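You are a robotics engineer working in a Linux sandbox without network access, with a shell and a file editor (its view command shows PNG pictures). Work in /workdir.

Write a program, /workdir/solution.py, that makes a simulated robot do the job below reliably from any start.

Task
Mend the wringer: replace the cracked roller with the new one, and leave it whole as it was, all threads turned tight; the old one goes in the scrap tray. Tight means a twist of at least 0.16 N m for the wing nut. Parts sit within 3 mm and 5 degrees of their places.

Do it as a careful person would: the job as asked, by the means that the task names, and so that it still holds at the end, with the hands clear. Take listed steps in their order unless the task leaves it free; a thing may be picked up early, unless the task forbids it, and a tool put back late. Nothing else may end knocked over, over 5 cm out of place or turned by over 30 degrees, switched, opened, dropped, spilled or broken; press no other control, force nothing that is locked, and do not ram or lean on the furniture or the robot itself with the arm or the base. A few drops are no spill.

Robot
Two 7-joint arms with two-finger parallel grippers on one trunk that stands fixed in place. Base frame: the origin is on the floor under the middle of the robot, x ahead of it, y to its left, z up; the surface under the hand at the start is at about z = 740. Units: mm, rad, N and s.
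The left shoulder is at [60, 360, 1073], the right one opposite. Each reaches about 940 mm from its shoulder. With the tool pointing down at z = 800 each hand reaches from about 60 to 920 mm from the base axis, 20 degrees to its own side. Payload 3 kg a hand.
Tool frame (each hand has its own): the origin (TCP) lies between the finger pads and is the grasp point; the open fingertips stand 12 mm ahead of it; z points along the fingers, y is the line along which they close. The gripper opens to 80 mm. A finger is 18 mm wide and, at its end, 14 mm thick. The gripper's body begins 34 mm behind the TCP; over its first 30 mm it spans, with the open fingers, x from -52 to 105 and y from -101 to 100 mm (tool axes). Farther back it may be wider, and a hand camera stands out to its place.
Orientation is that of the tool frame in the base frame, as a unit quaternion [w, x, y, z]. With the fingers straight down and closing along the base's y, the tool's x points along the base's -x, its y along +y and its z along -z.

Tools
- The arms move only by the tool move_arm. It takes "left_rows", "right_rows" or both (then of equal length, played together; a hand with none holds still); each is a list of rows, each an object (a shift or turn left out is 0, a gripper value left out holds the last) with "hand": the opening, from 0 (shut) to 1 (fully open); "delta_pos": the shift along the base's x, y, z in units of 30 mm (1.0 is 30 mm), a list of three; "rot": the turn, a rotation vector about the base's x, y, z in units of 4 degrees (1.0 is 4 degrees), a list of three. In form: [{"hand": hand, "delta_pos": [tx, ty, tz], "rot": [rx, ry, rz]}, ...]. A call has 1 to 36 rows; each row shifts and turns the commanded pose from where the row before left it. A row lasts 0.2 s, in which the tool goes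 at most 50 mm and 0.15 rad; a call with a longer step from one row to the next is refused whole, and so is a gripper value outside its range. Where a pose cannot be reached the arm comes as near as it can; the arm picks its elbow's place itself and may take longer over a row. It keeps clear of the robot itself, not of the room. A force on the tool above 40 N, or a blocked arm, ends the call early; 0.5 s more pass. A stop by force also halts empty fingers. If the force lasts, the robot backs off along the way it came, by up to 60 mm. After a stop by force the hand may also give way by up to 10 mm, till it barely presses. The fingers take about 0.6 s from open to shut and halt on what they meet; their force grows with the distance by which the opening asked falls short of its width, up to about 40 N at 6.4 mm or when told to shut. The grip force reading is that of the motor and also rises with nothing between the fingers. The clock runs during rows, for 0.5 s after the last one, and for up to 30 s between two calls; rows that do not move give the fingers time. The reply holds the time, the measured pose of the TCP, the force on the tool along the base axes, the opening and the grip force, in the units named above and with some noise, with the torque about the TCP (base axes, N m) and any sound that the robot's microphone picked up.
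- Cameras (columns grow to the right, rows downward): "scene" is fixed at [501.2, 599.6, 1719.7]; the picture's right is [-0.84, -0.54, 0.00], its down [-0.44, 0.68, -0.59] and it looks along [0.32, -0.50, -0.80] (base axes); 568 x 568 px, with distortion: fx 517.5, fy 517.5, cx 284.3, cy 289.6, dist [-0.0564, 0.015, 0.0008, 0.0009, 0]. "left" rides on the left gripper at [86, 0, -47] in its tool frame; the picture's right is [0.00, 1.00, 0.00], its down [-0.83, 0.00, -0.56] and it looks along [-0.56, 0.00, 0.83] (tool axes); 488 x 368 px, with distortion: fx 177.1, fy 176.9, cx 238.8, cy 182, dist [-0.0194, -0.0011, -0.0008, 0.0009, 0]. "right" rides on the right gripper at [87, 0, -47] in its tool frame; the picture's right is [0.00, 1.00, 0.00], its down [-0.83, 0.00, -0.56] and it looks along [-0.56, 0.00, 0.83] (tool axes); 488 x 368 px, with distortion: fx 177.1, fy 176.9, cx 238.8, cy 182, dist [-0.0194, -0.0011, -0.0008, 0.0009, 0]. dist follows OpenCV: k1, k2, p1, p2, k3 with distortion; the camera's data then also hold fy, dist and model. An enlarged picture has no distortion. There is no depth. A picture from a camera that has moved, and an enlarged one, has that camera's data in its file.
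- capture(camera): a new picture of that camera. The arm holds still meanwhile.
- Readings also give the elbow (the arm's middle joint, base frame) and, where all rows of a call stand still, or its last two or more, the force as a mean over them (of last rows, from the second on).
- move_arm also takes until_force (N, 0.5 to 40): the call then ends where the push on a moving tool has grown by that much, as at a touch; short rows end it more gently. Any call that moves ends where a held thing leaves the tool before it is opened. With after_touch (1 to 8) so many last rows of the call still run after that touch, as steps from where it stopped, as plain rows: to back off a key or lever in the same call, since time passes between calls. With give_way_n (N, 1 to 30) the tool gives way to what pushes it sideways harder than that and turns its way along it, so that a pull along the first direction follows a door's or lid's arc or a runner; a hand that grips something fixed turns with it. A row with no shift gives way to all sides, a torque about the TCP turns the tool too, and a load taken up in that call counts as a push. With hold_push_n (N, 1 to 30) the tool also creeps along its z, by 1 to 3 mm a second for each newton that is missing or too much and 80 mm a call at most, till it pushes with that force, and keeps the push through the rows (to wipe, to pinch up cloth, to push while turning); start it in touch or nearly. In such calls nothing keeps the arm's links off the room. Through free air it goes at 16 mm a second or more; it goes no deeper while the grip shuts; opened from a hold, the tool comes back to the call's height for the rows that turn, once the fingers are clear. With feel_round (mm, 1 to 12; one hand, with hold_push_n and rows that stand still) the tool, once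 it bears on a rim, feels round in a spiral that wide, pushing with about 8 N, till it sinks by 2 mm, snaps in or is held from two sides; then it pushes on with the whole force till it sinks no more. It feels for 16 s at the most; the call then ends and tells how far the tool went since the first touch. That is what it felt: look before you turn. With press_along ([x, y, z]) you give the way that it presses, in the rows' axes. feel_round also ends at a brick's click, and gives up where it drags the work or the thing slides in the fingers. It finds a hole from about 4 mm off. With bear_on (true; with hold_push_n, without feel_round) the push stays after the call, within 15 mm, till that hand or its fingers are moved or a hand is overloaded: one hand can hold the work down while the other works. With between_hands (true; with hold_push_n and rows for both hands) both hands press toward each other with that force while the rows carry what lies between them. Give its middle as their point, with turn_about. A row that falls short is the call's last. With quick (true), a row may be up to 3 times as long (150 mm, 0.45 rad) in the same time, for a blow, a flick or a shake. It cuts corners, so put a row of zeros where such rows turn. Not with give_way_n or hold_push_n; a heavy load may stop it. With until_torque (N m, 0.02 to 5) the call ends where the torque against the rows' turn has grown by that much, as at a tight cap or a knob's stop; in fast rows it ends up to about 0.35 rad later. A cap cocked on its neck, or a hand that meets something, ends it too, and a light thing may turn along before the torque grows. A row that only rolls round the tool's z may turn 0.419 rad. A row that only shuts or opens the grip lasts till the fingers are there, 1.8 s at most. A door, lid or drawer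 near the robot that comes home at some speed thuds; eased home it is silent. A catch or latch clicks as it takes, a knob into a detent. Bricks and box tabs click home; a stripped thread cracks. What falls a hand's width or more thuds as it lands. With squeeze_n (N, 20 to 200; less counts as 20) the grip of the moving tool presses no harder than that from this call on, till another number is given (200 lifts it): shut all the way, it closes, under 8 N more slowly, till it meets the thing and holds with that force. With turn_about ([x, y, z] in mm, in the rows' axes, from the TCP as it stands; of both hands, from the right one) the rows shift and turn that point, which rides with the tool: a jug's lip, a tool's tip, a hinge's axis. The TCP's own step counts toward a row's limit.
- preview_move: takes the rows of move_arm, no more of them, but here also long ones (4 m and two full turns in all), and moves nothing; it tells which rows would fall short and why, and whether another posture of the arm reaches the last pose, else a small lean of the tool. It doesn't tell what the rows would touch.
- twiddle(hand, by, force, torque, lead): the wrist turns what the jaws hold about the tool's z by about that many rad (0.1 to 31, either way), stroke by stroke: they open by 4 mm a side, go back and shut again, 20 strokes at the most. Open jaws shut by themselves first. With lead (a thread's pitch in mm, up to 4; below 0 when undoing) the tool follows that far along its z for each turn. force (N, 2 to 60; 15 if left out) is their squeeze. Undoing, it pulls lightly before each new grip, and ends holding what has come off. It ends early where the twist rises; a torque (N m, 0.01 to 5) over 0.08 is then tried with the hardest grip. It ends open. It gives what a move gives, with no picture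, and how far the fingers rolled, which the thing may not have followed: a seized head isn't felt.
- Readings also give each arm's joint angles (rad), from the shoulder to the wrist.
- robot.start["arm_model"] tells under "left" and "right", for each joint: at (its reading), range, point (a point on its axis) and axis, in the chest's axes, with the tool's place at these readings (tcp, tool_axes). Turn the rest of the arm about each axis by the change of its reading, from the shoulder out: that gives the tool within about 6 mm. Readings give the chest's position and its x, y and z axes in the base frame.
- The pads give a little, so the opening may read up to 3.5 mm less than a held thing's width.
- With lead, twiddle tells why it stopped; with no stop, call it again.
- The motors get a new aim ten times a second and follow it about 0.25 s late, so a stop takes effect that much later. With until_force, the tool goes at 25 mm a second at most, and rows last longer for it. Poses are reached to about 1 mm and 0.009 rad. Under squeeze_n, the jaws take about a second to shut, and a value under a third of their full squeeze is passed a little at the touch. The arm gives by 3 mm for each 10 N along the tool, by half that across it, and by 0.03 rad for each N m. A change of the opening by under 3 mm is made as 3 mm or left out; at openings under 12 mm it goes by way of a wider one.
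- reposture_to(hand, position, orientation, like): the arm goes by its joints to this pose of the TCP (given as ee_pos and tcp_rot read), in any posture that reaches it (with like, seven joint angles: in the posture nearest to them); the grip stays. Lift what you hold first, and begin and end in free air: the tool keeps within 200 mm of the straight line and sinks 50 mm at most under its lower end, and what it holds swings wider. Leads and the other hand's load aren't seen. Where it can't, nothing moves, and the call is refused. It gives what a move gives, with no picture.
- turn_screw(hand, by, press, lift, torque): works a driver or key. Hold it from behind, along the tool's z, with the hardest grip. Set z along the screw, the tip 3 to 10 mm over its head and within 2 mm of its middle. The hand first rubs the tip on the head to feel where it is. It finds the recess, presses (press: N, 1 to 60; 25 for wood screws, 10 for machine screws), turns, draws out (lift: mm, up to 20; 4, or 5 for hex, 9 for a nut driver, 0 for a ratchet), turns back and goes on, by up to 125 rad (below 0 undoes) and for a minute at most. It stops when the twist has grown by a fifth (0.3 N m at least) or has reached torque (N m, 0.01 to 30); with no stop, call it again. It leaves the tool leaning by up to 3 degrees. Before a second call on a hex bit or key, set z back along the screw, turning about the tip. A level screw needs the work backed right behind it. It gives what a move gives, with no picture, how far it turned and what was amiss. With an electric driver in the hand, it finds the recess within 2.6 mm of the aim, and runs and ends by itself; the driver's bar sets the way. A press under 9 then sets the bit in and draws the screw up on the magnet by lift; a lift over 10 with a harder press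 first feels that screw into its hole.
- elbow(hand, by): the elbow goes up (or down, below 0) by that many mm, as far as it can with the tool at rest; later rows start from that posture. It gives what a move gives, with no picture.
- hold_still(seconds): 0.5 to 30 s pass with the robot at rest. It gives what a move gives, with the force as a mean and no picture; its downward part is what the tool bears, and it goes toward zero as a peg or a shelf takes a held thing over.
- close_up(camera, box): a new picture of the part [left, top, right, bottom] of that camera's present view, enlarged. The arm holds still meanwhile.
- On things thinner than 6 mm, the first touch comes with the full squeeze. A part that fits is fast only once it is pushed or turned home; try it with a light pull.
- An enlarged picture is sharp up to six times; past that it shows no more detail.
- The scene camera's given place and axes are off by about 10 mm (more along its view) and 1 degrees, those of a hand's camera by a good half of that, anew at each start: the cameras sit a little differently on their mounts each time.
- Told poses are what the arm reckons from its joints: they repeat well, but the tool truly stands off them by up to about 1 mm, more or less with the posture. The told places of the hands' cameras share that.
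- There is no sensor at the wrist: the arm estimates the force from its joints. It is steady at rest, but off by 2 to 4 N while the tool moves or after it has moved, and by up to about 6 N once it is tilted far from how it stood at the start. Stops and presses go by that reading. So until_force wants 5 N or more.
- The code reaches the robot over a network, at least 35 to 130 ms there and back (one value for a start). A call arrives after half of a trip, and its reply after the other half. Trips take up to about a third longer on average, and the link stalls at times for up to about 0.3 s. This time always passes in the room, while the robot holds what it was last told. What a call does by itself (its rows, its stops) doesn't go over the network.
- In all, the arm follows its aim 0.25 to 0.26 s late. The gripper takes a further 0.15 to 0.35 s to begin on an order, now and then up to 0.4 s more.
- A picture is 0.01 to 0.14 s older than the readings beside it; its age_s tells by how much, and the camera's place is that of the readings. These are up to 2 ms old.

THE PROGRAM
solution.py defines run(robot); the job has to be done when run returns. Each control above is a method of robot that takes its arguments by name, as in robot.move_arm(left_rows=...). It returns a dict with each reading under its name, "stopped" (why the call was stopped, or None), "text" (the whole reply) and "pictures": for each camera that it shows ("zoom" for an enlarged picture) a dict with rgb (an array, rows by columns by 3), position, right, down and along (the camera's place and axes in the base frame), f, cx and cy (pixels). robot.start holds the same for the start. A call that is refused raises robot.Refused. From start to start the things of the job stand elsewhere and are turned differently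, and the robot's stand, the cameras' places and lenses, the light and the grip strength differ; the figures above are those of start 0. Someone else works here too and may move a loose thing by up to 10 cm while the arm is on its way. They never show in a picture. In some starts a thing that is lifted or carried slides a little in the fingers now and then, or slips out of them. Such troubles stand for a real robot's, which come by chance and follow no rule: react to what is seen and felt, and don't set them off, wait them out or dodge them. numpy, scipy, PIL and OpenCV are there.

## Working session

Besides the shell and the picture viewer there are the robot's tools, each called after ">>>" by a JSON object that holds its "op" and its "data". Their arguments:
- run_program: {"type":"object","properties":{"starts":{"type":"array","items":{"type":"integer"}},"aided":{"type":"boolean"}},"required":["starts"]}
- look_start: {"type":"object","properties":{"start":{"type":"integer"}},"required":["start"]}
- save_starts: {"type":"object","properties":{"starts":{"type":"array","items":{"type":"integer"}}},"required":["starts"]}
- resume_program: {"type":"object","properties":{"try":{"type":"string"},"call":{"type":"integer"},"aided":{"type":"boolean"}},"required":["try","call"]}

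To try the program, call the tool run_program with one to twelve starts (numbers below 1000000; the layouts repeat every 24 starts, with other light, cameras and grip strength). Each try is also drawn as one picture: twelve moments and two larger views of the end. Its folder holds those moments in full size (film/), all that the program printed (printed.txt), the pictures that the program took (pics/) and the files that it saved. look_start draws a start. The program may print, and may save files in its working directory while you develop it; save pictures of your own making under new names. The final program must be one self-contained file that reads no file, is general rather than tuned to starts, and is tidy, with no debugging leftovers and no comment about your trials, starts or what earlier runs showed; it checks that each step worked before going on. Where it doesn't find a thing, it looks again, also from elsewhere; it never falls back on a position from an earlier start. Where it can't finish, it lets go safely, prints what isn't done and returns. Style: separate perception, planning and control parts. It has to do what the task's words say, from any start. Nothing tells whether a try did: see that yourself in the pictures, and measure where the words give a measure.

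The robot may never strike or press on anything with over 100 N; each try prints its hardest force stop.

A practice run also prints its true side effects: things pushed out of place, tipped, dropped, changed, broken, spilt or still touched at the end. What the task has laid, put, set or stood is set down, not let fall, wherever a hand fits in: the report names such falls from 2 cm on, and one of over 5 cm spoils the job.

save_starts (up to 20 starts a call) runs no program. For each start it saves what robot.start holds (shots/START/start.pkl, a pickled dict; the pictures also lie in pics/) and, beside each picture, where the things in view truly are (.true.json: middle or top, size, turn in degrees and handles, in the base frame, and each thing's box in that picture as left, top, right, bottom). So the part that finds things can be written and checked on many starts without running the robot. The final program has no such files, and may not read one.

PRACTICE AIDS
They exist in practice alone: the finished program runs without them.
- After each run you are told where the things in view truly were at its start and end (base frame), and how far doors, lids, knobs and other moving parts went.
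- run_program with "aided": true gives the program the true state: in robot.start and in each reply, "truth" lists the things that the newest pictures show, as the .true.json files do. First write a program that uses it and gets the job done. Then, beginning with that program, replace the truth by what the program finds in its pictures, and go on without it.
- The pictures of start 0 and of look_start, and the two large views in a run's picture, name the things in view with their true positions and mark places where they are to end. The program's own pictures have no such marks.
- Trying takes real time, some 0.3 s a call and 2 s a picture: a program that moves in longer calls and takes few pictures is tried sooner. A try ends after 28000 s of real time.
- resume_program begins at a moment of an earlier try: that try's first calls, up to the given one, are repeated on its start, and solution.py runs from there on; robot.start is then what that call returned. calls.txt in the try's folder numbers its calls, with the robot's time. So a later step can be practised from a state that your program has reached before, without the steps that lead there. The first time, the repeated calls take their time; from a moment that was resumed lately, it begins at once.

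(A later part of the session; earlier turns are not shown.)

```bash
cd /workdir; cat src/1_geometry.py src/2_parts.py
```

```text
"""Mend a wringer: take it apart, swap the cracked roller for the new one, and build it up again.

Lengths are in mm and angles in degrees. A pose is a 4 x 4 matrix in the base frame. In a
part's own frame, x runs along the part and z points up.
"""
import functools
import itertools
from dataclasses import dataclass

import cv2
import numpy as np
from scipy.ndimage import binary_fill_holes, distance_transform_edt
from scipy.spatial.transform import Rotation


class Setback(Exception):
    """An attempt went wrong, and may be made again."""


class Failure(Exception):
    """The job cannot be finished."""


# ======================================================================================
# Geometry
# ======================================================================================

X, Y, Z = np.eye(3)
IDENTITY = np.eye(4)


def make_pose(position, rotation):
    pose = IDENTITY.copy()
    pose[:3, :3], pose[:3, 3] = rotation, position
    return pose


def shift(x=0.0, y=0.0, z=0.0):
    return make_pose((x, y, z), np.eye(3))


def from_twist(twist):
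    return make_pose(twist[:3], Rotation.from_rotvec(twist[3:], degrees=True).as_matrix())


def to_twist(pose):
    return np.r_[pose[:3, 3], Rotation.from_matrix(pose[:3, :3]).as_rotvec(degrees=True)]


def turn(axis, angle):
    return from_twist(np.r_[0, 0, 0, angle * axis])


def inverse(pose):
    return make_pose(-pose[:3, :3].T @ pose[:3, 3], pose[:3, :3].T)


def transform(pose, points):
    return np.asarray(points, float) @ pose[:3, :3].T + pose[:3, 3]


def place_of(pose):
    return pose[:3, 3].copy()


def blend(first, second, share):
    return first @ from_twist(share * to_twist(inverse(first) @ second))


def raised(pose, height):
    return shift(z=height) @ pose


def backed(tool, distance):
    return tool @ shift(z=-distance)


def heading(pose):
    """The direction of a pose's x axis, seen from above."""
    return np.degrees(np.arctan2(pose[1, 0], pose[0, 0]))


def angle_between(first, second):
    return np.degrees(np.arccos(np.clip(first @ second, -1, 1)))


def slant(pose):
    return angle_between(pose[:3, 2], Z)


def separation(first, second):
    return np.linalg.norm(place_of(first) - place_of(second))


def wrap(angle, period=360.0):
    return (angle + period / 2) % period - period / 2


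def unit(vectors):
    return vectors / np.maximum(np.linalg.norm(vectors, axis=-1, keepdims=True), 1e-9)


def prism(polygon, span, pose=IDENTITY):
    """The two rings of corners of a convex, counter-clockwise polygon drawn out along z."""
    return transform(pose, [np.c_[polygon, np.full(len(polygon), z)] for z in span])


def box(xs, ys, zs):
    (x0, x1), (y0, y1) = sorted(xs), sorted(ys)
    return prism([(x0, y0), (x1, y0), (x1, y1), (x0, y1)], zs)


def cylinder(radius, span, pose=IDENTITY):
    angles = np.linspace(0, 2 * np.pi, 32, endpoint=False)
    return prism(radius * np.c_[np.cos(angles), np.sin(angles)], span, pose)


def rounded_rectangle(length, width, radius):
    centres = np.array([(1, 1), (-1, 1), (-1, -1), (1, -1)]) * (length / 2 - radius, width / 2 - radius)
    angles = np.radians(90 * np.arange(4)[:, None] + np.linspace(0, 90, 5))
    return (centres[:, None] + radius * np.dstack([np.cos(angles), np.sin(angles)])).reshape(-1, 2)


class Shape:
    """A union of prisms, kept as the planes of their faces and as their edges."""

    def __init__(self, prisms, grain=12):
        self.prisms = prisms
        normals, anchors, starts, ends, faces, self.first_faces = [], [], [], [], [], []
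        for bottom, top in prisms:
            first, count = len(normals), len(bottom)
            this, after = np.arange(count), np.roll(np.arange(count), -1)
            up = unit(top[0] - bottom[0])
            self.first_faces.append(first)
            normals += [*unit(np.cross(bottom[after] - bottom, up)), -up, up]
            anchors += [*bottom, bottom[0], top[0]]
            starts += [*bottom, *top, *bottom[after]]
            ends += [*bottom[after], *top[after], *top[after]]
            faces += [*(first + np.c_[np.tile(this, 3), np.r_[np.repeat([count, count + 1], count), after]])]
        self.normals, self.starts, self.faces = np.array(normals), np.array(starts), np.array(faces)
        self.offsets = (self.normals * anchors).sum(1)
        self.spans = np.array(ends) - self.starts
        self.sharp = (self.normals[self.faces[:, 0]] * self.normals[self.faces[:, 1]]).sum(1) < 0.85
        self.skeleton = np.r_[self.starts[::2], self.edge_points(self.sharp, grain)[0]]
        self.radius = np.linalg.norm(self.starts, axis=1).max()
        self.bounds = self.starts.min(0), self.starts.max(0)

    def bottom(self, pose):
        return transform(pose, self.starts)[:, 2].min()

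    def resting(self, roll):
        """The pose in which the shape, rolled about its x axis, touches the plane z = 0."""
        return raised(turn(X, roll), -self.bottom(turn(X, roll)))

    def distances(self, points):
        """About how far each point lies outside each prism; negative inside."""
        return np.maximum.reduceat(points @ self.normals.T - self.offsets, self.first_faces, axis=-1)

    def clearance(self, points):
        """How far the nearest of some points lies outside the shape; too little if that is over 30."""
        outside = np.maximum.reduce([*(self.bounds[0] - points).T, *(points - self.bounds[1]).T])
        near = outside < 30
        if near.any():
            outside[near] = self.distances(points[near]).min(1)
        return outside.min()

    def edge_points(self, chosen, spacing):
        """Points along the chosen edges, each with the stretch of edge that it stands for."""
        starts, spans = self.starts[chosen], self.spans[chosen]
        counts = np.ceil(np.linalg.norm(spans, axis=1) / spacing).astype(int)
        edge = np.repeat(np.arange(len(counts)), counts)
        index = np.arange(counts.sum()) - np.repeat(np.cumsum(counts) - counts, counts)
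        steps = spans[edge] / counts[edge, None]
        return starts[edge] + steps * (index[:, None] + 0.5), steps

    def outline(self, eye, spacing):
        """Points on the silhouette and the creases that face an eye, but not on seams."""
        facing = (self.normals @ eye > self.offsets)[self.faces]
        points, steps = self.edge_points((facing[:, 0] != facing[:, 1]) | (self.sharp & facing[:, 0]), spacing)
        alone = (self.distances(points) < 0.2).sum(1) == 1
        return points[alone], steps[alone]

    def hides(self, eye, points):
        """Which points lie behind the shape, seen from an eye."""
        rate = ((points - eye) @ self.normals.T).astype(np.float32)
        rate[np.abs(rate) < 1e-6] = 1e-6
        crossing = (self.offsets - 0.15 - self.normals @ eye).astype(np.float32) / rate
        enter = np.maximum.reduceat(np.where(rate < 0, crossing, 0), self.first_faces, axis=1)
        leave = np.minimum.reduceat(np.where(rate > 0, crossing, 1), self.first_faces, axis=1)
        return (enter < np.minimum(leave, 1)).any(1)


class Thing:
    """A shape and where it is."""

    def __init__(self, shape, pose):
        self.shape, self.pose = shape, pose

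    def points(self):
        return transform(self.pose, self.shape.skeleton)

    def bottom(self):
        return self.shape.bottom(self.pose)

    def distance(self, points):
        return self.shape.distances(transform(inverse(self.pose), points)).min(-1)

    def hides(self, eye, points):
        to_local = inverse(self.pose)
        return self.shape.hides(transform(to_local, eye), transform(to_local, points))

    def gap_to(self, other):
        """About how much room there is between two things; exact only when it is small."""
        apart = separation(self.pose, other.pose) - self.shape.radius - other.shape.radius
        if apart > 30:
            return apart
        relative = inverse(self.pose) @ other.pose
        return min(self.shape.clearance(transform(relative, other.shape.skeleton)),
                   other.shape.clearance(transform(inverse(relative), self.shape.skeleton)))


# ======================================================================================
# The things of the job
# ======================================================================================

TABLE_HEIGHT = 740.0
BOTH = (1, -1)
LYING = turn(Y, 90)
STUD_X, STUD_TOP, POST_TOP, ROLLER_SEAT = 134.0, 182.0, 140.0, 104.0
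THREAD_PITCH = 1.25

FRAME = Shape(
    [box((-160, 160), (-45, 45), (0, 16)), cylinder(22, (-100, 100), shift(z=60) @ LYING)]
    + [solid for end in BOTH for solid in (
        box((end * 124, end * 144), (-28, 28), (16.3, POST_TOP)),
        box((end * 102, end * 124), (-28, 28), (16.3, 96)),
        cylinder(4, (POST_TOP, STUD_TOP - 0.7), shift(end * STUD_X)))]
    + [solid for end in BOTH for side in BOTH for solid in (
        box((end * 106, end * 124), (side * 15.5, side * 28), (96, POST_TOP)),
        box((end * 102, end * 106), (side * 9, side * 28), (96, POST_TOP)))])
CRANK = Shape([box((-175, -145), (-9, 9), (12, 68)), box((-240, -170), (-14, 14), (6, 38))])


@dataclass(frozen=True, eq=False)
class Kind:
    """What is known of a sort of part."""

    shape: Shape
    tint: tuple                 # weights of log red, green and blue by which it stands out from the table
    patch: tuple                # length, width and height of the area that shows this tint from above
    rests: tuple = (0,)         # the rolls about its x axis at which it can lie on the table
    rights_at: float = 8.0      # the greatest roll from which it safely rocks back upright
    width: float = 0.0          # between the fingers
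    grip_heights: tuple = ()    # of the grasp point above its origin, the best first
    grip_span: int = 0          # how far from its middle it can be gripped
    lift_span: int = 0          # how far from its middle it can be lifted
    entry: float = 0.0          # how far above its seat it is clear of the wringer
    round: bool = False
    rim: Shape = None           # the edges that show in pictures, if not those of its shape


ROLLER_SHAPE = Shape([cylinder(22, (-100, 100), LYING), cylinder(8, (-122, 122), LYING)])
NEW_ROLLER, OLD_ROLLER = (
    Kind(ROLLER_SHAPE, tint, (200, 42, 22), width=44, grip_heights=(1, 4, 7), grip_span=84, lift_span=24,
         entry=58, round=True, rim=Shape([cylinder(22, (-98.7, 98.7), LYING), cylinder(8, (-121.3, 121.3), LYING)]))
    for tint in ((0, 0.2, 0.8), (0, 1.5, -1)))
YOKE = Kind(
    Shape([box((-107, 107), (-11, 11), (7, 23))]
          + [box((end * 107, end * 123), (-13, 13), (-23, 23)) for end in BOTH]),
    (1.6, -0.9, -0.3), (246, 22, 35), rests=(0, 90, 180), rights_at=13, width=22, grip_heights=(14,),
    grip_span=96, lift_span=96, entry=28)
BAR = Kind(
    Shape([box((-152, 152), (-17, 17), (-8, 8))]
          + [cylinder(5, (8.25, 8.26), shift(end * STUD_X)) for end in BOTH]),
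    (1, 0.5, -0.6), (304, 34, 16), rests=(0, 90), width=34, grip_heights=(5, 7.5), grip_span=132, lift_span=132,
    entry=24)
NUT = Kind(
    Shape([cylinder(9, (-11, 0)), cylinder(4.6, (0.25, 0.26))]
          + [prism([(7, -8.5), (18.2, -2.9), (21.2, 9.4), (13.2, 11.3), (7, -0.5)], (-2, 2),
                   turn(Z, angle) @ turn(X, 90)) for angle in (0, 180)]),
    (-1.2, 2.6, -1), (20, 14, 11), rests=(0, 90, 122, 180), rights_at=38, width=18, grip_heights=(1.8, 3.2, 4.6),
    entry=7)
TRAY = Kind(
    Shape([box((-133, 133), (side * 47.5, side * 49.5), (0, 24)) for side in BOTH]
          + [box((end * 142.5, end * 144.5), (-38, 38), (0, 24)) for end in BOTH]),
    (-1, 0, 1), (286, 96, 18), rim=Shape([prism(rounded_rectangle(290, 100, 14), (23, 24))]))
BOARD = box((-75.5, 75.5), (-75.5, 75.5), (0, 8))
RACK = Kind(
    Shape([BOARD] + [box((end * 60, end * 76), (-75, 75), (8.3, 18.5)) for end in BOTH]),
    (1, 0.5, -0.6), (148, 148, 8), rim=Shape([BOARD]))


class Part(Thing):
    """A loose thing. Its seat is its pose in the wringer's frame when that is whole."""

    def __init__(self, name, kind, seat=None):
        super().__init__(kind.shape, None)
        self.name, self.kind, self.seat = name, kind, seat
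        self.outline = kind.rim or kind.shape
        self.lost = False


class World:
    """Everything that has been found so far."""

    def __init__(self):
        self.frame, self.crank = Thing(FRAME, None), Thing(CRANK, None)
        self.nuts = [Part(f"{name} wing nut", NUT, shift(end * STUD_X, 0, 186))
                     for name, end in (("left", 1), ("right", -1))]
        self.bar = Part("pressure bar", BAR, shift(z=166))
        self.yoke = Part("bearing yoke", YOKE, shift(z=135))
        self.old_roller = Part("cracked roller", OLD_ROLLER, shift(z=ROLLER_SEAT))
        self.new_roller = Part("new roller", NEW_ROLLER, shift(z=ROLLER_SEAT))
        self.tray = Part("scrap tray", TRAY)
        self.rack = Part("rack", RACK)
        self.built_in = [*self.nuts, self.bar, self.yoke, self.old_roller]
        self.parts = [*self.built_in, self.new_roller]
        self.table = None
        self.kept_free = []

    @property
    def table_height(self):
        return TABLE_HEIGHT if self.frame.pose is None else self.frame.pose[2, 3]

    def things(self, *without):
        every = [self.frame, self.crank, *self.parts, self.tray, self.rack]
        return [thing for thing in every if thing.pose is not None and thing not in without]

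    def whole_wringer(self):
        """The shape of the wringer as it stands at first."""
        return Shape(FRAME.prisms + [transform(part.seat, solid)
                                     for part in self.built_in for solid in part.shape.prisms])

    def set_wringer(self, pose):
        self.frame.pose = self.crank.pose = pose
        for part in self.built_in:
            part.pose = self.seat_of(part)

    def on_table(self, pose):
        """The level pose on the table under a pose."""
        return shift(*pose[:2, 3], self.table_height) @ turn(Z, heading(pose))

    def square_rack(self):
        """Settles which way round the square rack stands: its rows of chocks run across the wringer."""
        if self.rack.pose is not None:
            angle = heading(self.frame.pose) + wrap(heading(self.rack.pose) - heading(self.frame.pose), 90)
            self.rack.pose = shift(*self.rack.pose[:2, 3], self.table_height) @ turn(Z, angle)

    def seat_of(self, part):
        return self.frame.pose @ part.seat

    def floors(self, part):
        """The heights of the level faces that a part may have come to lie on."""
        over_bar = part.kind is NUT and self.is_seated(self.bar) and part.gap_to(self.bar) < 90
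        return [self.table_height] + ([self.bar.pose[2, 3] + 8] if over_bar else [])

    def perches(self, part):
        """The poses of a part that has fallen onto its seat: in it, or caught on top by one end or both."""
        if part.kind is NUT:
            return [raised(pose, height) for pose in self.destinations(part) for height in (0, NUT.entry)]
        height = min(part.kind.entry, POST_TOP + 8 - ROLLER_SEAT)
        return [raised(self.seat_of(part), share * height) @ turn(Y, end * np.degrees(height / 246))
                for share, end in ((0, 0), (0.5, 1), (0.5, -1), (1, 0))]

    def destinations(self, part):
        """The poses that will do for a part at the end, the best first."""
        if part is self.old_roller:
            return [self.tray.pose @ shift(x, 0, 26) for x in (0, 10, -10)]
        return [self.seat_of(part) @ turn(Z, angle) for angle in ((0, 60, 120) if part.kind is NUT else (0,))]

    def is_seated(self, part):
        if part.seat is None:
            return False
        error = inverse(self.seat_of(part)) @ part.pose
        askew = angle_between(np.abs(error[:3, 0]), X) > 2.5 or (slant(error) > 8 and not part.kind.round)
        return np.linalg.norm(place_of(error) * (0.5, 0.7, 1)) < 2.8 and not askew

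    def can_rest(self, part, pose, doubt):
        """Whether a pose is over the table, and not in it, in the wringer or in another part."""
        middle = place_of(pose)
        sunk = max(self.table_height - part.shape.bottom(pose), -Thing(part.shape, pose).gap_to(self.frame))
        taken = any(other.distance(middle) < 0 for other in self.things(part, self.tray, self.rack))
        return sunk < doubt and not taken and self.table.margin(middle) > -80

    def settled(self, part):
        """The pose of a part that lies on the table, rid of small errors in its roll and its height."""
        roll = np.degrees(np.arctan2(*part.pose[2, 1:3]))
        error = min((wrap(side * rest - roll) for rest in part.kind.rests for side in BOTH), key=abs)
        pose = part.pose @ turn(X, error) if abs(error) < 7 else part.pose
        return raised(pose, self.table_height - part.shape.bottom(pose))

    def on_stud(self, nut):
        x, y, z = place_of(nut.pose) - place_of(self.seat_of(nut))
        return np.hypot(x, y) < 4 and -3 < z < NUT.entry + 3 and slant(nut.pose) < 10

    def is_aside(self, part):
        """Whether a part lies clear of the wringer and of the tray."""
        low = part.bottom() < self.table_height + 12
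        return low and min(part.gap_to(self.frame), part.gap_to(self.tray)) > 2 and not self.in_tray(part)

    def neighbours(self, part):
        """The parts that lie on the table close to one, the nearest first."""
        loose = [other for other in self.parts if other is not part and self.is_aside(other)]
        return sorted((other for other in loose if other.distance(part.points()).min() < 100), key=part.gap_to)

    def in_tray(self, part):
        points = transform(inverse(self.on_table(self.tray.pose)), part.points())
        return bool((np.abs(points) < (149, 56, 56)).all())
```

```bash
cd /workdir; cat src/3_perception.py
```

```text
# ======================================================================================
# Perception
# ======================================================================================

GOOD_SUPPORT = 0.58
SURE_SUPPORT = 0.76


class Mount:
    """How a camera truly sits, relative to its told pose."""

    def __init__(self, pose=IDENTITY):
        self.pose = pose


def told_pose(picture):
    axes = np.c_[picture["right"], picture["down"], picture["along"]]
    return make_pose(picture["position"], Rotation.from_matrix(axes).as_matrix())


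class View:
    """A picture as a pinhole image in logarithmic colours, with the hands that stood in it."""

    def __init__(self, picture, mount, hands=()):
        self.f, self.centre = picture["f"], np.array([picture["cx"], picture["cy"]])
        rgb = picture["rgb"]
        if "dist" in picture:
            lenses = [np.array([[self.f, 0, self.centre[0]], [0, fy, self.centre[1]], [0, 0, 1]])
                      for fy in (picture["fy"], self.f)]
            rgb = cv2.undistort(rgb, lenses[0], np.array(picture["dist"], float), None, lenses[1])
        self.colours = cv2.GaussianBlur(np.log(rgb.astype(np.float32) + 30), (0, 0), 0.7)
        self.size = np.array(rgb.shape[1::-1])
        self.told, self.mount, self.hands = told_pose(picture), mount, list(hands)

    @property
    def pose(self):
        return self.told @ self.mount.pose

    def project(self, points):
        """The pixels of base-frame points, and whether they lie inside the picture."""
        local = transform(inverse(self.pose), points)
        pixels = self.centre + self.f * local[..., :2] / np.maximum(local[..., 2:], 1e-3)
        return pixels, (local[..., 2] > 15) & ((pixels > 3) & (pixels < self.size - 4)).all(-1)

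    def sees(self, points, things=()):
        seen = self.project(points)[1]
        for thing in [*self.hands, *things]:
            if seen.any():
                seen[seen] = ~thing.hides(place_of(self.pose), points[seen])
        return seen

    def sample(self, pixels):
        """The colours at a two-dimensional array of pixels."""
        return cv2.remap(self.colours, np.clip(pixels, -9, 9999).astype(np.float32), None,
                         cv2.INTER_LINEAR, borderMode=cv2.BORDER_REPLICATE)

    def tint_map(self, grid, tint, scenery=()):
        """The tint at a grid of points, with NaN where they are not seen."""
        values = self.sample(self.project(grid)[0]) @ np.float32(tint)
        return np.where(self.sees(grid, scenery), values, np.nan)


class Edges:
    """The edges that a thing should show in a view, and the colour steps found across them."""

    FAINTEST = 0.05

    def __init__(self, view, thing, others):
        self.view, self.thing = view, thing
        eye = place_of(view.pose)
        nearest = max(thing.distance(eye), 40)
        points, steps = thing.shape.outline(transform(inverse(thing.pose), eye), np.clip(6 * nearest / view.f, 0.8, 6))
        seen = view.sees(transform(thing.pose, points), others)
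        self.points, steps = points[seen], steps[seen]
        self.to_camera = inverse(view.pose) @ thing.pose
        self.seen_from_camera = transform(self.to_camera, self.points)
        self.scales = view.f / self.seen_from_camera[:, 2]
        self.pixels = view.project(transform(thing.pose, self.points))[0]
        along = view.project(transform(thing.pose, self.points + steps))[0] - self.pixels
        self.lengths = np.minimum(np.linalg.norm(along, axis=1), 10)
        self.tangents = unit(along)
        self.normals = self.tangents[:, ::-1] * [1, -1]

    def spreads(self, doubt):
        """A doubt in mm, as pixels at each point."""
        return np.clip(doubt * self.scales, 1.2, 30)

    def strengths(self, reach):
        """Offsets along the normals in half pixels, and how strong the colour step is at each."""
        offsets = np.arange(-2 * reach - 2, 2 * reach + 3) / 2
        lines = self.pixels[:, None] + offsets[:, None] * self.normals[:, None]
        colours = sum(self.view.sample(lines + aside * self.tangents[:, None]) for aside in (-1.5, 0, 1.5)) / 3
        return offsets[2:-2], np.linalg.norm(colours[:, 4:] - colours[:, :-4], axis=2)

    def match(self, spreads):
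        """For each point, the offset of the likeliest colour step, and how clear that is (0 to 1)."""
        offsets, strength = self.strengths(int(2.5 * spreads.max()) + 1)
        offsets, before, middle, after = offsets[1:-1], strength[:, :-2], strength[:, 1:-1], strength[:, 2:]
        peaks = (middle >= before) & (middle > after) & (middle > self.FAINTEST)
        likelihood = peaks * np.sqrt(middle) * np.exp(-0.5 * (offsets / spreads[:, None]) ** 2)
        best = np.arange(len(middle)), likelihood.argmax(1)
        bend = np.minimum(before[best] - 2 * middle[best] + after[best], -1e-6)
        found = offsets[best[1]] + np.clip((before[best] - after[best]) / bend / 4, -0.5, 0.5)
        return found, peaks[best] * np.minimum(middle[best] / 0.2, 1)

    def jacobians(self):
        """How the points move along their normals with a twist of the thing, and of the camera."""
        seen = self.seen_from_camera
        rate = np.c_[self.normals, -(self.normals * seen[:, :2]).sum(1) / seen[:, 2]] * self.scales[:, None]
        local = rate @ self.to_camera[:3, :3]
        return np.c_[local, np.radians(np.cross(self.points, local))], -np.c_[rate, np.radians(np.cross(seen, rate))]


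def freedom(mm, degrees):
    """Standard deviations of a pose along and about its own axes."""
    return np.r_[np.broadcast_to(mm, 3), np.broadcast_to(degrees, 3)].astype(float)


def level_freedom(pose, mm, degrees):
    """The same, from standard deviations along a pose's heading, across it and upward."""
    shares = (turn(Z, -heading(pose)) @ pose)[:3, :3].T ** 2
    return np.sqrt(np.r_[shares @ np.square(mm), shares @ np.square(degrees)])


def visible_edges(views, things, scenery):
    found = [Edges(view, thing, [*things, *scenery]) for view in views for thing in things]
    return [edges for edges in found if len(edges.points)]


def align(views, things, free, doubt, scenery=(), rounds=8):
    """Moves the things and mounts in `free` until the things' edges lie on those in the views.

    `free` maps each of them to the standard deviations of its present pose, `doubt` is how far
    off the edges may be at first, and `scenery` is what may hide them.
    """
    slots = {item: slice(6 * k, 6 * k + 6) for k, item in enumerate(free)}
    priors = {item: item.pose for item in free}
    stiffness = 1 / np.concatenate(list(free.values())) ** 2
    for reach in np.geomspace(doubt, 0.3, rounds):
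        terms = []
        for edges in visible_edges(views, things, scenery):
            spreads = edges.spreads(reach)
            offsets, clarity = edges.match(spreads)
            rows = np.zeros((len(offsets), len(stiffness)))
            for item, jacobian in zip((edges.thing, edges.view.mount), edges.jacobians()):
                if item in slots:
                    rows[:, slots[item]] = jacobian
            terms.append((rows, offsets, spreads, clarity * edges.lengths / 8))
        if not terms:
            return
        rows, offsets, spreads, weights = map(np.concatenate, zip(*terms))
        drift = np.concatenate([to_twist(inverse(priors[item]) @ item.pose) for item in free])
        step = np.zeros(len(stiffness))
        for tolerance in (2, 1, 0.7, 0.5, 0.5):
            misfit = (offsets - rows @ step) / (tolerance * spreads)
            weighted = rows.T * weights * (1.2 / spreads) / (1 + misfit ** 2) ** 2
            step = np.linalg.solve(weighted @ rows + np.diag(stiffness), weighted @ offsets - stiffness * drift)
        for item, slot in slots.items():
            item.pose = item.pose @ from_twist(step[slot])


def support(views, things, scenery=(), tolerance=0.3, by_ends=False):
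    """The share of the things' visible outline that lies on edges in the views.

    Most of a long thing's outline still matches when it is shifted along itself. With `by_ends`,
    the share is therefore capped by that of the edges which run across the thing.
    """
    total, matched = np.zeros((2, 2))
    for edges in visible_edges(views, things, scenery):
        spreads = edges.spreads(tolerance)
        offsets, clarity = edges.match(spreads)
        lengths = np.array([edges.lengths, edges.lengths * (edges.jacobians()[0][:, 0] / edges.scales) ** 2])
        total += lengths.sum(1)
        matched += lengths @ (np.sqrt(clarity) * (np.abs(offsets) < spreads))
    return min(matched[0] / max(total[0], 150), 0.15 + 1.4 * (matched[1] + 2) / (total[1] + 2) if by_ends else 1)


def scan(views, thing, leeway, scenery):
    """Moves a thing, within its leeway, to where most colour steps meet its outline."""
    found = visible_edges(views, [thing], scenery)
    if not found:
        return
    rates = np.concatenate([edges.jacobians()[0] for edges in found])
    reach = int(np.clip(4 * np.linalg.norm(rates * leeway, axis=1).mean(), 5, 90))
    gains = np.concatenate([np.tanh(edges.strengths(reach)[1] / 0.3) * edges.lengths[:, None] for edges in found])
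    few = slice(None, None, len(rates) // 400 + 1)
    rates, gains = rates[few], np.float32(gains[few])
    random = np.random.default_rng(0)
    elite = random.normal(size=(40, 6)) * 1.3 * leeway
    for _ in range(7):
        spread = elite - elite.mean(0)
        twists = np.r_[elite, elite.mean(0) + random.normal(size=(1500, len(elite))) @ spread / 5.5]
        blur = max(0.3 * (spread @ rates.T).std(0).mean(), 1)
        soft = cv2.GaussianBlur(gains, (int(6 * blur) | 1, 1), blur)
        columns = np.clip(np.rint(2 * (twists @ rates.T + reach)).astype(int), 0, 4 * reach)
        scores = soft[np.arange(len(rates)), columns].sum(1) * (1 - 0.005 * ((twists / leeway) ** 2).sum(1))
        elite = twists[np.argsort(-scores)[:40]]
    thing.pose = thing.pose @ from_twist(elite[0])


def best_fit(views, shape, guesses, leeway, scenery=(), by_ends=False):
    """Fits a shape from each of several poses; gives the best pose and its support."""
    fits = [(-np.inf, None, 0.0)]
    for guess, scans in itertools.product(guesses, (0, 2)):
        thing = Thing(shape, guess)
        for share in (1, 0.4)[:scans]:
            scan(views, thing, share * leeway, scenery)
        align(views, [thing], {thing: leeway}, 1.5, scenery, rounds=6)
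        quality = support(views, [thing], scenery, 0.3 if len(views) == 1 else 0.55, by_ends)
        excess = np.maximum(np.abs(to_twist(inverse(guess) @ thing.pose)) / leeway - 2.2, 0)
        fits.append((quality - min(0.06 * excess @ excess, 0.15), thing.pose, quality))
    return max(fits, key=lambda fit: fit[0])[1:]


def level_grid(centre, radius, height, cell):
    axis = np.arange(-radius, radius + cell / 2, cell)
    xs, ys = np.meshgrid(centre[0] + axis, centre[1] + axis)
    return np.dstack([xs, ys, np.full(xs.shape, height)])


def peaks_of(scores, apart, count):
    """The indices of the highest local maxima of a map."""
    tops = np.argwhere((scores == cv2.dilate(scores, np.ones((apart, apart), np.uint8))) & (scores > 0))
    return sorted(map(tuple, tops), key=lambda index: -scores[index])[:count]


def patch_masks(length, width, cell, angle):
    """Averaging masks for a turned rectangle, and for a strip beside each of its four sides."""
    gap = 4 + 0.1 * width
    grid = level_grid((0, 0), cell * np.ceil((np.hypot(length, width) / 2 + gap + 12) / cell), 0, cell)
    x, y = np.moveaxis(transform(turn(Z, -angle), grid)[..., :2], -1, 0)
    along, across = np.abs(x) < length / 2, np.abs(y) < width / 2
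    masks = [along & across]
    masks += [along & (np.abs(side * y - width / 2 - gap - 5) < 5) for side in BOTH]
    masks += [across & (np.abs(end * x - length / 2 - gap - 5) < 5) for end in BOTH]
    return [np.float32(mask / mask.sum()) for mask in masks]


def spot(view, kind, centre, radius, floor, scenery, count=3):
    """Places and headings on a level floor at which a part's tint stands out as its outline would."""
    length, width, height = kind.patch
    cell = min(4.0, width / 7)
    grid = level_grid(centre, radius + length / 2, floor + height, cell)
    tint = view.tint_map(grid, kind.tint, scenery)
    unseen = np.isnan(tint)
    if unseen.all():
        return []
    tint[unseen] = np.median(tint[~unseen])
    angles = np.arange(0, 180, np.clip(np.degrees(0.6 * width / length), 4, 20))
    scores = []
    for angle in angles:
        inside, *around = [cv2.filter2D(tint, -1, mask) for mask in patch_masks(length, width, cell, angle)]
        scores.append(inside - (np.mean(around, axis=0) + np.max(around, axis=0)) / 2)
    best, which = np.max(scores, axis=0), np.argmax(scores, axis=0)
    return [shift(*grid[index][:2], floor) @ turn(Z, angles[which[index]])
            for index in peaks_of(best, int(40 / cell) | 1, count) if best[index] > 0.1]


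def spot_wringer(views):
    """Poses at which the wringer may stand: where two green posts rise at the right distance."""
    cell, heights = 5, TABLE_HEIGHT + np.arange(30, 140, 20)
    column = 0
    for height in heights:
        grid = level_grid((700, 0), 450, height, cell)
        green = np.array([view.tint_map(grid, (-1, 1, 0)) for view in views])
        votes = np.where(np.isnan(green), 0.25, np.clip(green / 0.15 - 0.9, 0, 1))
        column = column + np.float32(votes.min(0) * ((~np.isnan(green)).sum(0) > 1))
    column = cv2.GaussianBlur(column, (0, 0), 2)
    posts = [(column[index], grid[index][:2]) for index in peaks_of(column, 9, 6)]
    guesses = []
    for (strength, first), (other_strength, second) in itertools.combinations(posts, 2):
        span = (first - second) * np.sign(first[1] - second[1])
        if abs(np.linalg.norm(span) - 246) < 45:
            pose = shift(*(first + second) / 2, TABLE_HEIGHT) @ turn(Z, np.degrees(np.arctan2(span[1], span[0])))
            guesses.append((strength * other_strength, pose))
    return [pose for _, pose in sorted(guesses, key=lambda guess: -guess[0])[:3]]


class TableTop:
    """Where the wood of the table top shows, and where its left and right sides are."""

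    CELL = 6

    def __init__(self, views, frame):
        self.grid = level_grid(place_of(frame.pose), 900, frame.pose[2, 3], self.CELL)
        distance = frame.distance(self.grid)
        votes = np.zeros(distance.shape, np.float32)
        for view in views:
            warmth = view.tint_map(self.grid, (1, -1.35, 0.35))
            beside = warmth[(distance > 40) & (distance < 140) & ~np.isnan(warmth)]
            if len(beside) > 200:
                votes += np.nan_to_num(np.clip(warmth - np.percentile(beside, 65) + 0.08, -0.04, 0.06))
        wood = cv2.morphologyEx(np.uint8(cv2.GaussianBlur(votes, (0, 0), 1) > 0.005), cv2.MORPH_OPEN, np.ones((7, 7)))
        labels = cv2.connectedComponents(wood | (distance < 60))[1]
        top = labels == labels.flat[distance.argmin()]
        near = top[:, np.abs(self.grid[0, :, 0] - frame.pose[0, 3]) < 150]
        ys = np.where(near, self.grid[:, :1, 1], np.nan)[:, near.any(0)]
        self.sides = np.median(np.nanmin(ys, axis=0)), np.median(np.nanmax(ys, axis=0))
        top = binary_fill_holes(top)
        self.to_edge = self.CELL * (distance_transform_edt(top) - distance_transform_edt(~top))

    def cells(self, points):
        index = np.rint((points[..., :2] - self.grid[0, 0, :2]) / self.CELL)
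        return np.clip(index, 0, len(self.grid) - 1).astype(np.int32)

    def margin(self, point):
        """How far a point lies inside the table's edges; negative outside."""
        column, row = self.cells(point)
        return self.to_edge[row, column]

    def room(self, taken):
        """A map of the distance from the things in `taken`, each with its margin."""
        free = np.ones(self.to_edge.shape, np.uint8)
        for thing, margin in taken:
            outline = cv2.convexHull(self.cells(thing.points()))
            cv2.fillConvexPoly(free, outline, 0)
            cv2.polylines(free, [outline], True, 0, int(2 * margin / self.CELL) + 1)
        return self.CELL * distance_transform_edt(free)


def calibrate(views, wringer, mount):
    """Finds a camera's mount and the wringer's pose from views all round it; gives their support.

    Views from above tell the height only weakly, so that is drawn toward the nominal one.
    """
    fits = [(view, *best_fit([view], wringer.shape, [wringer.pose], freedom(10, (0.6, 0.6, 1)))) for view in views]
    good = [(view, pose) for view, pose, quality in fits if quality > GOOD_SUPPORT]
    if len(good) < 4:
        return 0.0
    rows = np.concatenate([np.c_[np.eye(3), -view.pose[:3, :3]] for view, _ in good])
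    solution = np.linalg.lstsq(rows, np.concatenate([place_of(pose) for _, pose in good]), rcond=None)[0]
    wringer.pose = shift(*solution[:3]) @ turn(Z, np.median([heading(pose) for _, pose in good]))
    mount.pose = mount.pose @ shift(*solution[3:])
    views = [view for view, _ in good]
    align(views, [wringer], {wringer: freedom(3, (0.1, 0.1, 1)), mount: freedom(4, 0.8)}, 3, rounds=10)
    wringer.pose = raised(wringer.pose, np.clip(0.8 * (TABLE_HEIGHT - wringer.pose[2, 3]), -2.5, 2.5))
    align(views, [wringer], {wringer: freedom((1, 1, 0.005), (0.1, 0.1, 0.5)), mount: freedom(3, 0.4)}, 2)
    return support(views, [wringer])
```

```bash
cd /workdir; sed -n 1,400p src/6_job.py
```

```text
# ======================================================================================
# The job
# ======================================================================================

ATTEMPTS = 10
TIGHT_TORQUE = 0.5
NUT_OPENING = 54
NUDGES = (0, 0), (1.1, 0), (-1.1, 0), (2.2, 0), (-2.2, 0), (0, 1), (0, -1)     # along the wringer and across it

# How far a pose may be off: in mm along a part, across it and upward, and in degrees about these
SPOTTED = (7, 7, 2), (1, 2, 5)
SIGHTED = (4, 4, 4), (4, 3, 3)
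KNOWN = (3, 3, 0.5), (0.4, 0.4, 2)
KNOWN_BUT_LEVEL = (3, 3, 2), (1, 1.5, 2)
MEASURED = (1, 1, 1), (0.3, 0.3, 0.3)
SEATED = (1, 1, 0.3), (0.3, 0.2, 0.4)


class Job:
    def __init__(self, tools):
        self.robot, self.world = Robot(tools), World()
        team = []
        team += [Planner(arm.reach, self.world, team) for arm in self.robot.arms]
        self.planners = dict(zip(self.robot.arms, team))
        self.studs = {}
        self.misses = self.nudges = None

    def steps(self):
        world = self.world
        return [("find the wringer", self.survey, None),
                *((f"take off the {part.name}", self.take_off, part) for part in world.built_in[:4]),
                ("put the cracked roller in the scrap tray", self.scrap, world.old_roller),
                *((f"fit the {part.name}", self.fit, part) for part in (world.new_roller, world.yoke, world.bar)),
                *((f"screw on the {nut.name}", self.screw_on, nut) for nut in world.nuts),
                *((f"tighten the {nut.name}", self.tighten, nut) for nut in (*world.nuts, world.nuts[0])),
                ("check the work", self.check, None)]

    def run(self):
        steps = self.steps()
        for index, (name, step, part) in enumerate(steps):
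            try:
                self.persist(name, step, part)
            except Failure as failure:
                self.let_go()
                print(f"Stopped: {failure}. Not done: {'; '.join(name for name, *_ in steps[index:])}.")
                return
        print("The wringer is mended.")

    def persist(self, name, step, part):
        """Tries a step till it works. After every third setback, what a hand holds is gripped anew."""
        self.misses, self.nudges = [], itertools.cycle(NUDGES)
        for setbacks in range(ATTEMPTS):
            try:
                for arm in self.robot.arms:
                    if arm.load and setbacks % 3 == 0:
                        self.give_up_grip(arm)
                return step(part) if part else step()
            except Setback as setback:
                print(f"Setback ({name}): {setback}.")
                for arm in self.robot.arms:
                    self.back_off(arm)
        raise Failure(f"could not {name}")

    def back_off(self, arm):
        for _ in range(2):
            try:
                if not arm.load and arm.gap < 50:
                    arm.open(NUT_OPENING)
                if arm.pose[2, 3] < self.world.table_height + 230:
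                    arm.move(arm.reach.eased(raised(arm.aim, 30) if arm.load else backed(arm.aim, 45)), step=15)
                return
            except Setback as setback:
                print(f"Setback (backing off): {setback}.")

    def let_go(self):
        """Sets down what the hands hold and withdraws them, with a second try for each."""
        for arm in 2 * sorted(self.robot.arms, key=lambda arm: arm.load is not None):
            try:
                if arm.load:
                    self.park(arm)
                self.send_home(arm)
            except (Setback, Failure) as trouble:
                print(f"The {arm.name} hand could not withdraw: {trouble}.")

    # Moving about

    def nearest_arm(self, place):
        return min(self.robot.arms, key=lambda arm: np.linalg.norm(place - arm.reach.shoulder))

    def surroundings(self, arm):
        """What moves with a hand, and what it has to keep clear of."""
        movers = [(arm.hand().shape, IDENTITY)]
        if arm.load and arm.load.kind.round:
            movers.append((arm.load.shape, sagged(arm.grip)))
        if arm.load:
            movers.append((arm.load.shape, arm.grip))
        return movers, [*self.world.things(arm.load), self.robot.other(arm).hand()]

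    def way_to(self, arm, target):
        planner, trip = self.planners[arm], (arm.aim, target, *self.surroundings(arm))
        return (arm.load and planner.carrying_route(*trip, arm.load)) or planner.route(*trip)

    def travel(self, arm, target):
        stops = self.way_to(arm, target)
        if stops is None:
            raise Setback(f"no clear way for the {arm.name} hand")
        arm.move(*stops, step=25 if arm.load else 42)

    def send_home(self, arm):
        if separation(arm.pose, arm.reach.home) > 10:
            self.travel(arm, arm.reach.home)

    def scout(self, place):
        """The arm that is to look at a place; the other makes way unless it holds something."""
        arm = self.nearest_arm(place)
        if not self.robot.other(arm).load:
            self.send_home(self.robot.other(arm))
        return arm

    def view_from(self, arm, target, wish, points=None):
        """Brings the camera to look at a point; None if it cannot get there."""
        barred = []
        for _ in range(6):
            tool = self.planners[arm].viewpoint(arm.camera, target, wish, *self.surroundings(arm), barred)
            if tool is None:
                break
            stops = self.way_to(arm, tool)
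            if stops and arm.can_follow(stops):
                arm.move(*stops, step=25 if arm.load else 42)
                return arm.look(points)
            barred.append(tool)
        return None

    # Finding things

    def survey(self):
        world, wringer = self.world, Thing(self.world.whole_wringer(), None)
        wide = self.first_look(wringer)
        world.set_wringer(wringer.pose)
        found = []
        for arm in self.robot.arms:
            self.calibrate_camera(arm, wringer)
            found.append(wringer.pose)
            self.send_home(arm)
            wide.append(arm.look())
        world.set_wringer(blend(*found, 0.5))
        world.table = TableTop(wide, world.frame)
        for part in (world.new_roller, world.tray, world.rack):
            fits = [self.fit_spotted(view, part, place_of(view.pose) + 150 * X, 380) for view in wide]
            pose, quality = max(fits, key=lambda fit: fit[1])
            if quality > (GOOD_SUPPORT + 0.1 if part is world.rack else SURE_SUPPORT):
                part.pose = pose
        for part in (world.new_roller, world.tray):
            if part.pose is None:
                self.search(part)
        world.square_rack()
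        world.kept_free = self.planners[self.nearest_arm(place_of(world.new_roller.pose))].regrasp_places()

    def first_look(self, wringer):
        """Looks from high up till the wringer is found; gives the pictures."""
        views = []
        for x, y, tilt in ((610, 280, 8), (560, 200, 0), (640, 380, 12)):
            for arm in self.robot.arms:
                arm.move(shift(x, arm.reach.side * y, 1130) @ turn(Y, tilt) @ DOWN)
                views.append(arm.look())
            guesses = spot_wringer(views) + spot_wringer([*views, self.robot.scene()])
            fits = [best_fit([view], wringer.shape, guesses, freedom((12, 15, 8), (0.5, 0.5, 2.5)))
                    for view in views[-2:]]
            pose, quality = max(fits, key=lambda fit: fit[1])
            if quality > GOOD_SUPPORT + 0.05:
                wringer.pose = shift(*pose[:2, 3], TABLE_HEIGHT) @ turn(Z, heading(pose))
                return views
        raise Failure("the wringer is nowhere in sight")

    def calibrate_camera(self, arm, wringer):
        side, views = arm.reach.side, []
        self.send_home(self.robot.other(arm))
        for azimuth, dip, along in ((50, 56, 115), (0, 34, -20), (-20, 62, 115), (-90, 38, 115),
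                                    (-130, 66, 20), (-175, 56, 115)):
            target = transform(wringer.pose, (side * along, 0, 130))
            near = wringer.points()[np.linalg.norm(wringer.points() - target, axis=1) < 170]
            views.append(self.view_from(arm, target, (side * azimuth, dip, 220), near))
        if calibrate([view for view in views if view], wringer, arm.lens.mount) < 0.7:
            raise Setback(f"the {arm.name} camera does not agree with itself")

    def at_hand(self, place):
        """Whether a place is on the part of the table that the work is done on."""
        return (self.world.table.margin(place_of(place)) > -80
                and min(arm.reach.span(place) for arm in self.robot.arms) < 970)

    def fit_spotted(self, view, part, centre, radius):
        scenery = self.world.things(part)
        places = spot(view, part.kind, centre, radius, self.world.table_height, scenery)
        guesses = [place @ part.shape.resting(0) for place in places if self.at_hand(place)]
        return best_fit([view], part.outline, guesses, freedom(*SPOTTED), scenery)

    def match(self, views, part, guesses, doubt):
        """The best fit of a part from some guesses, and its support."""
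        leeway = level_freedom(guesses[0], *doubt)
        if part.kind is NUT:
            leeway[5] = 10
        return best_fit(views, part.outline, guesses, leeway, self.world.things(part), by_ends=part.kind.grip_span > 0)

    def refit(self, views, part, guesses, doubt):
        """Takes a part's pose from views, if its outline is there; tells whether it was."""
        pose, quality = self.match(views, part, guesses, doubt)
        if quality > GOOD_SUPPORT:
            part.pose, part.lost = self.world.on_table(pose) if part.kind is TRAY else pose, False
        return quality > GOOD_SUPPORT

    def confirm(self, arm, part):
        """Looks whether a part is still about where it was, and refines its pose."""
        guesses, doubt = [part.pose], KNOWN
        if self.world.is_seated(part):
            doubt = SEATED
        elif part.kind.round:
            guesses, doubt = [part.pose, raised(part.pose, RACK.patch[2])], KNOWN_BUT_LEVEL
        part.lost = not self.refit([arm.look(part.points())], part, guesses, doubt)
        return not part.lost

    def search(self, part):
        """Looks for a part round its last place, and then all over the table."""
        world = self.world
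        places = [place_of(world.frame.pose) + (-40, y, 0) for y in (330, -330, 0)]
        if part.pose is not None:
            places = 2 * [np.r_[part.pose[:2, 3], world.table_height]] + places
        for place, azimuth in zip(2 * places, itertools.cycle((0, -80))):
            arm = self.scout(place)
            view = self.view_from(arm, place, (arm.reach.side * azimuth, 64, 330))
            fits = self.sightings(arm, view, part, place) if view else []
            if any(self.verify(arm, part, *fit) for fit in fits[:2]):
                return
        raise Failure(f"the {part.name} is nowhere in sight")

    def sightings(self, arm, view, part, place):
        """The poses that a part may have in a view, each with an enlarged picture, the likeliest first."""
        world, kind = self.world, part.kind
        headings = range(0, 360, 30) if kind is NUT else (0, 180)
        places = [where for floor in world.floors(part)
                  for where in spot(view, kind, place, 260, floor, world.things(part), count=4)
                  if self.at_hand(where) and (floor == world.table_height or world.bar.distance(place_of(where)) < 8)]
        candidates = [[[where @ turn(Z, angle) @ kind.shape.resting(roll) for angle in headings if roll or angle < 180]
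                       for roll in kind.rests] for where in places]
        if part.seat is not None and part.pose is not None and separation(world.seat_of(part), part.pose) < 200:
            candidates.append([[pose] for pose in world.perches(part)])
        fits = []
        for attitudes in candidates:
            close = arm.look(Thing(part.shape, attitudes[-1][0]).points())
            pose, quality = max((self.match([close], part, guesses, SPOTTED) for guesses in attitudes),
                                key=lambda fit: fit[1])
            fits.append((quality, pose, close))
        return [(pose, close) for quality, pose, close in sorted(fits, key=lambda fit: -fit[0])
                if quality > GOOD_SUPPORT and world.can_rest(part, pose, 20)]

    def verify(self, arm, part, pose, first):
        """Looks at a sighting from another side too; tells whether the part is there.

        Two views never agree exactly, so each may also confirm the pose alone, with a little play.
        """
        world = self.world
        azimuth = tool_yaw(arm.pose) + arm.reach.side * (70 if arm.reach.twist(arm.pose) < 0 else -70)
        second = self.view_from(arm, place_of(pose), (azimuth, 58, 160 + part.shape.radius),
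                                Thing(part.shape, pose).points())
        views = [first, second] if second else [first]
        pose, quality = self.match(views, part, [pose], SIGHTED)
        quality = max(quality, np.mean([self.match([view], part, [pose], MEASURED)[1] for view in views]))
        if quality < (GOOD_SUPPORT if part.kind is NUT else SURE_SUPPORT) or not world.can_rest(part, pose, 9):
            return False
        part.pose, part.lost = pose, False
        if world.is_seated(part) and part.kind is not NUT:
            part.pose = world.seat_of(part)
        elif -6 < part.bottom() - world.table_height < 2:
            part.pose = world.settled(part)
        return True

    def revisit(self, *parts):
        """Looks from above whether parts still lie where they did, and searches for those that do not."""
        place = place_of(parts[0].pose)
        view = self.view_from(self.scout(place), place, (0, 64, 260), parts[0].points())
        for part in parts:
            if not (view and self.refit([view], part, [part.pose], KNOWN)):
                self.search(part)

    # Picking and placing

    def holder(self, part):
        return next((arm for arm in self.robot.arms if arm.load is part), None)

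    def tidy_up(self):
        """Sets down what the hands hold, and finds what is lost."""
        for arm in self.robot.arms:
            if arm.load:
                self.park(arm)
        for part in self.world.parts:
            if part.lost:
                self.search(part)

    def make_room(self, part):
        """Moves a neighbour away from a part that no hand can get at."""
        for other in self.world.neighbours(part):
            if any(planner.grasp(other, False)[0] < np.inf for planner in self.planners.values()):
                return self.park(self.pick(other, to_deliver=False), [(part, 105)])
        part.lost = True
        raise Setback(f"no hand can take the {part.name} as it lies")

    def approach(self, part, to_deliver):
        """Brings the better hand over a part, and looks; gives the arm and its hold."""
        for _ in range(4):
            self.tidy_up()
            plans = {arm: self.planners[arm].grasp(part, to_deliver, self.misses) for arm in self.robot.arms}
            arm = min(plans, key=lambda arm: plans[arm][0] + 0.05 * abs(part.pose[1, 3] - arm.reach.shoulder[1]))
            cost, hold, pose = plans[arm]
            if cost == np.inf:
                self.make_room(part)
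                continue
            self.send_home(self.robot.other(arm))
            arm.open(hold.opening)
            self.travel(arm, backed(pose @ hold.pose, LOOK_BACK))
            part.pose = pose
            if self.confirm(arm, part) and separation(part.pose, pose) < 6:
                if hold.low:
                    part.pose = shift(*part.pose[:2, 3] - pose[:2, 3]) @ pose
                return arm, hold
        raise Setback(f"the {part.name} does not stay where it is seen")

    def close_on(self, arm, part, tool, width, low=False):
        """Brings the open hand round a part, and grips it. Fingers that go low feel for the face beneath."""
        play = arm.hand().shape.bottom(tool) - (part.bottom() if low else self.world.table_height)
        try:
            arm.move(backed(tool, 32), step=15)
            if arm.feel(raised(tool, -play - 3.5) if play < 2 else tool) or play < 2:
                height = arm.pose[2, 3] - tool[2, 3]
                if height > 3 + 0.5 * len(self.misses):
                    raise Setback(f"the fingers met something beside the {part.name}")
                arm.move(raised(tool, height + (-0.3 if low else 0.8)))
            if not arm.close(width, gently=low):
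                raise Setback(f"the fingers missed the {part.name}")
        except Setback:
            part.lost = True
            self.misses.append(tool)
            raise

    @staticmethod
    def bear_on(arm, part, tool):
        """Presses a fingertip on the top of a part."""
        arm.move(backed(tool, 20), step=15)
        if not arm.feel(raised(tool, -14)):
            part.lost = True
            raise Setback(f"the fingers missed the {part.name}")
        arm.play([raised(arm.aim, -2.5)])

    def slide_clear(self, arm, part, hold):
        """Slides a part along the table, to where it can be gripped well."""
        planner, tool = self.planners[arm], part.pose @ hold.pose
        way = planner.slide(part, tool, hold.opening, planner.clear_slides(part))[1]
        if way is None:
            return
        if hold.width:
            self.close_on(arm, part, tool, hold.width)
            arm.play([raised(arm.aim, 1)])
        else:
            self.bear_on(arm, part, tool)
        start, part.lost = place_of(arm.pose), True
        arm.feel(shift(*way) @ arm.aim, 12 if hold.width else 22)
        part.pose = shift(*(place_of(arm.pose) - start)[:2]) @ part.pose
        self.release(arm)
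        self.confirm(arm, part)

    def pick(self, part, to_deliver):
        """Takes a part and lifts it clear; gives the arm that holds it."""
        for _ in range(4):
            arm, hold = self.approach(part, to_deliver)
            if hold.lifts:
                break
            self.slide_clear(arm, part, hold)
        else:
            raise Setback(f"the {part.name} does not come clear")
        self.close_on(arm, part, part.pose @ hold.pose, hold.width, hold.low)
        arm.take(part, hold)
        arm.grip[1, 3] = inverse(hold.pose)[1, 3]
        height = 25 if self.world.is_aside(part) else part.kind.entry + 18
        if arm.feel(raised(arm.aim, height), 25):
            arm.open(hold.opening)
            part.lost = True
            raise Setback(f"the {part.name} is stuck")
        self.inspect_grip(arm)
        return arm

    def inspect_grip(self, arm):
        """Measures how the load lies in the fingers; tells whether it could be made out."""
        part = arm.load
        view = arm.look(part.points(), at_load=True)
        tool = view.told @ inverse(arm.told_camera)
        part.pose = tool @ arm.grip
        if part.kind is NUT:
            guesses = [part.pose @ turn(Z, angle) for angle in (0, 25, -25)]
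            leeway = freedom((1.5, 1, 2), (2, 4, 10))
        else:
```

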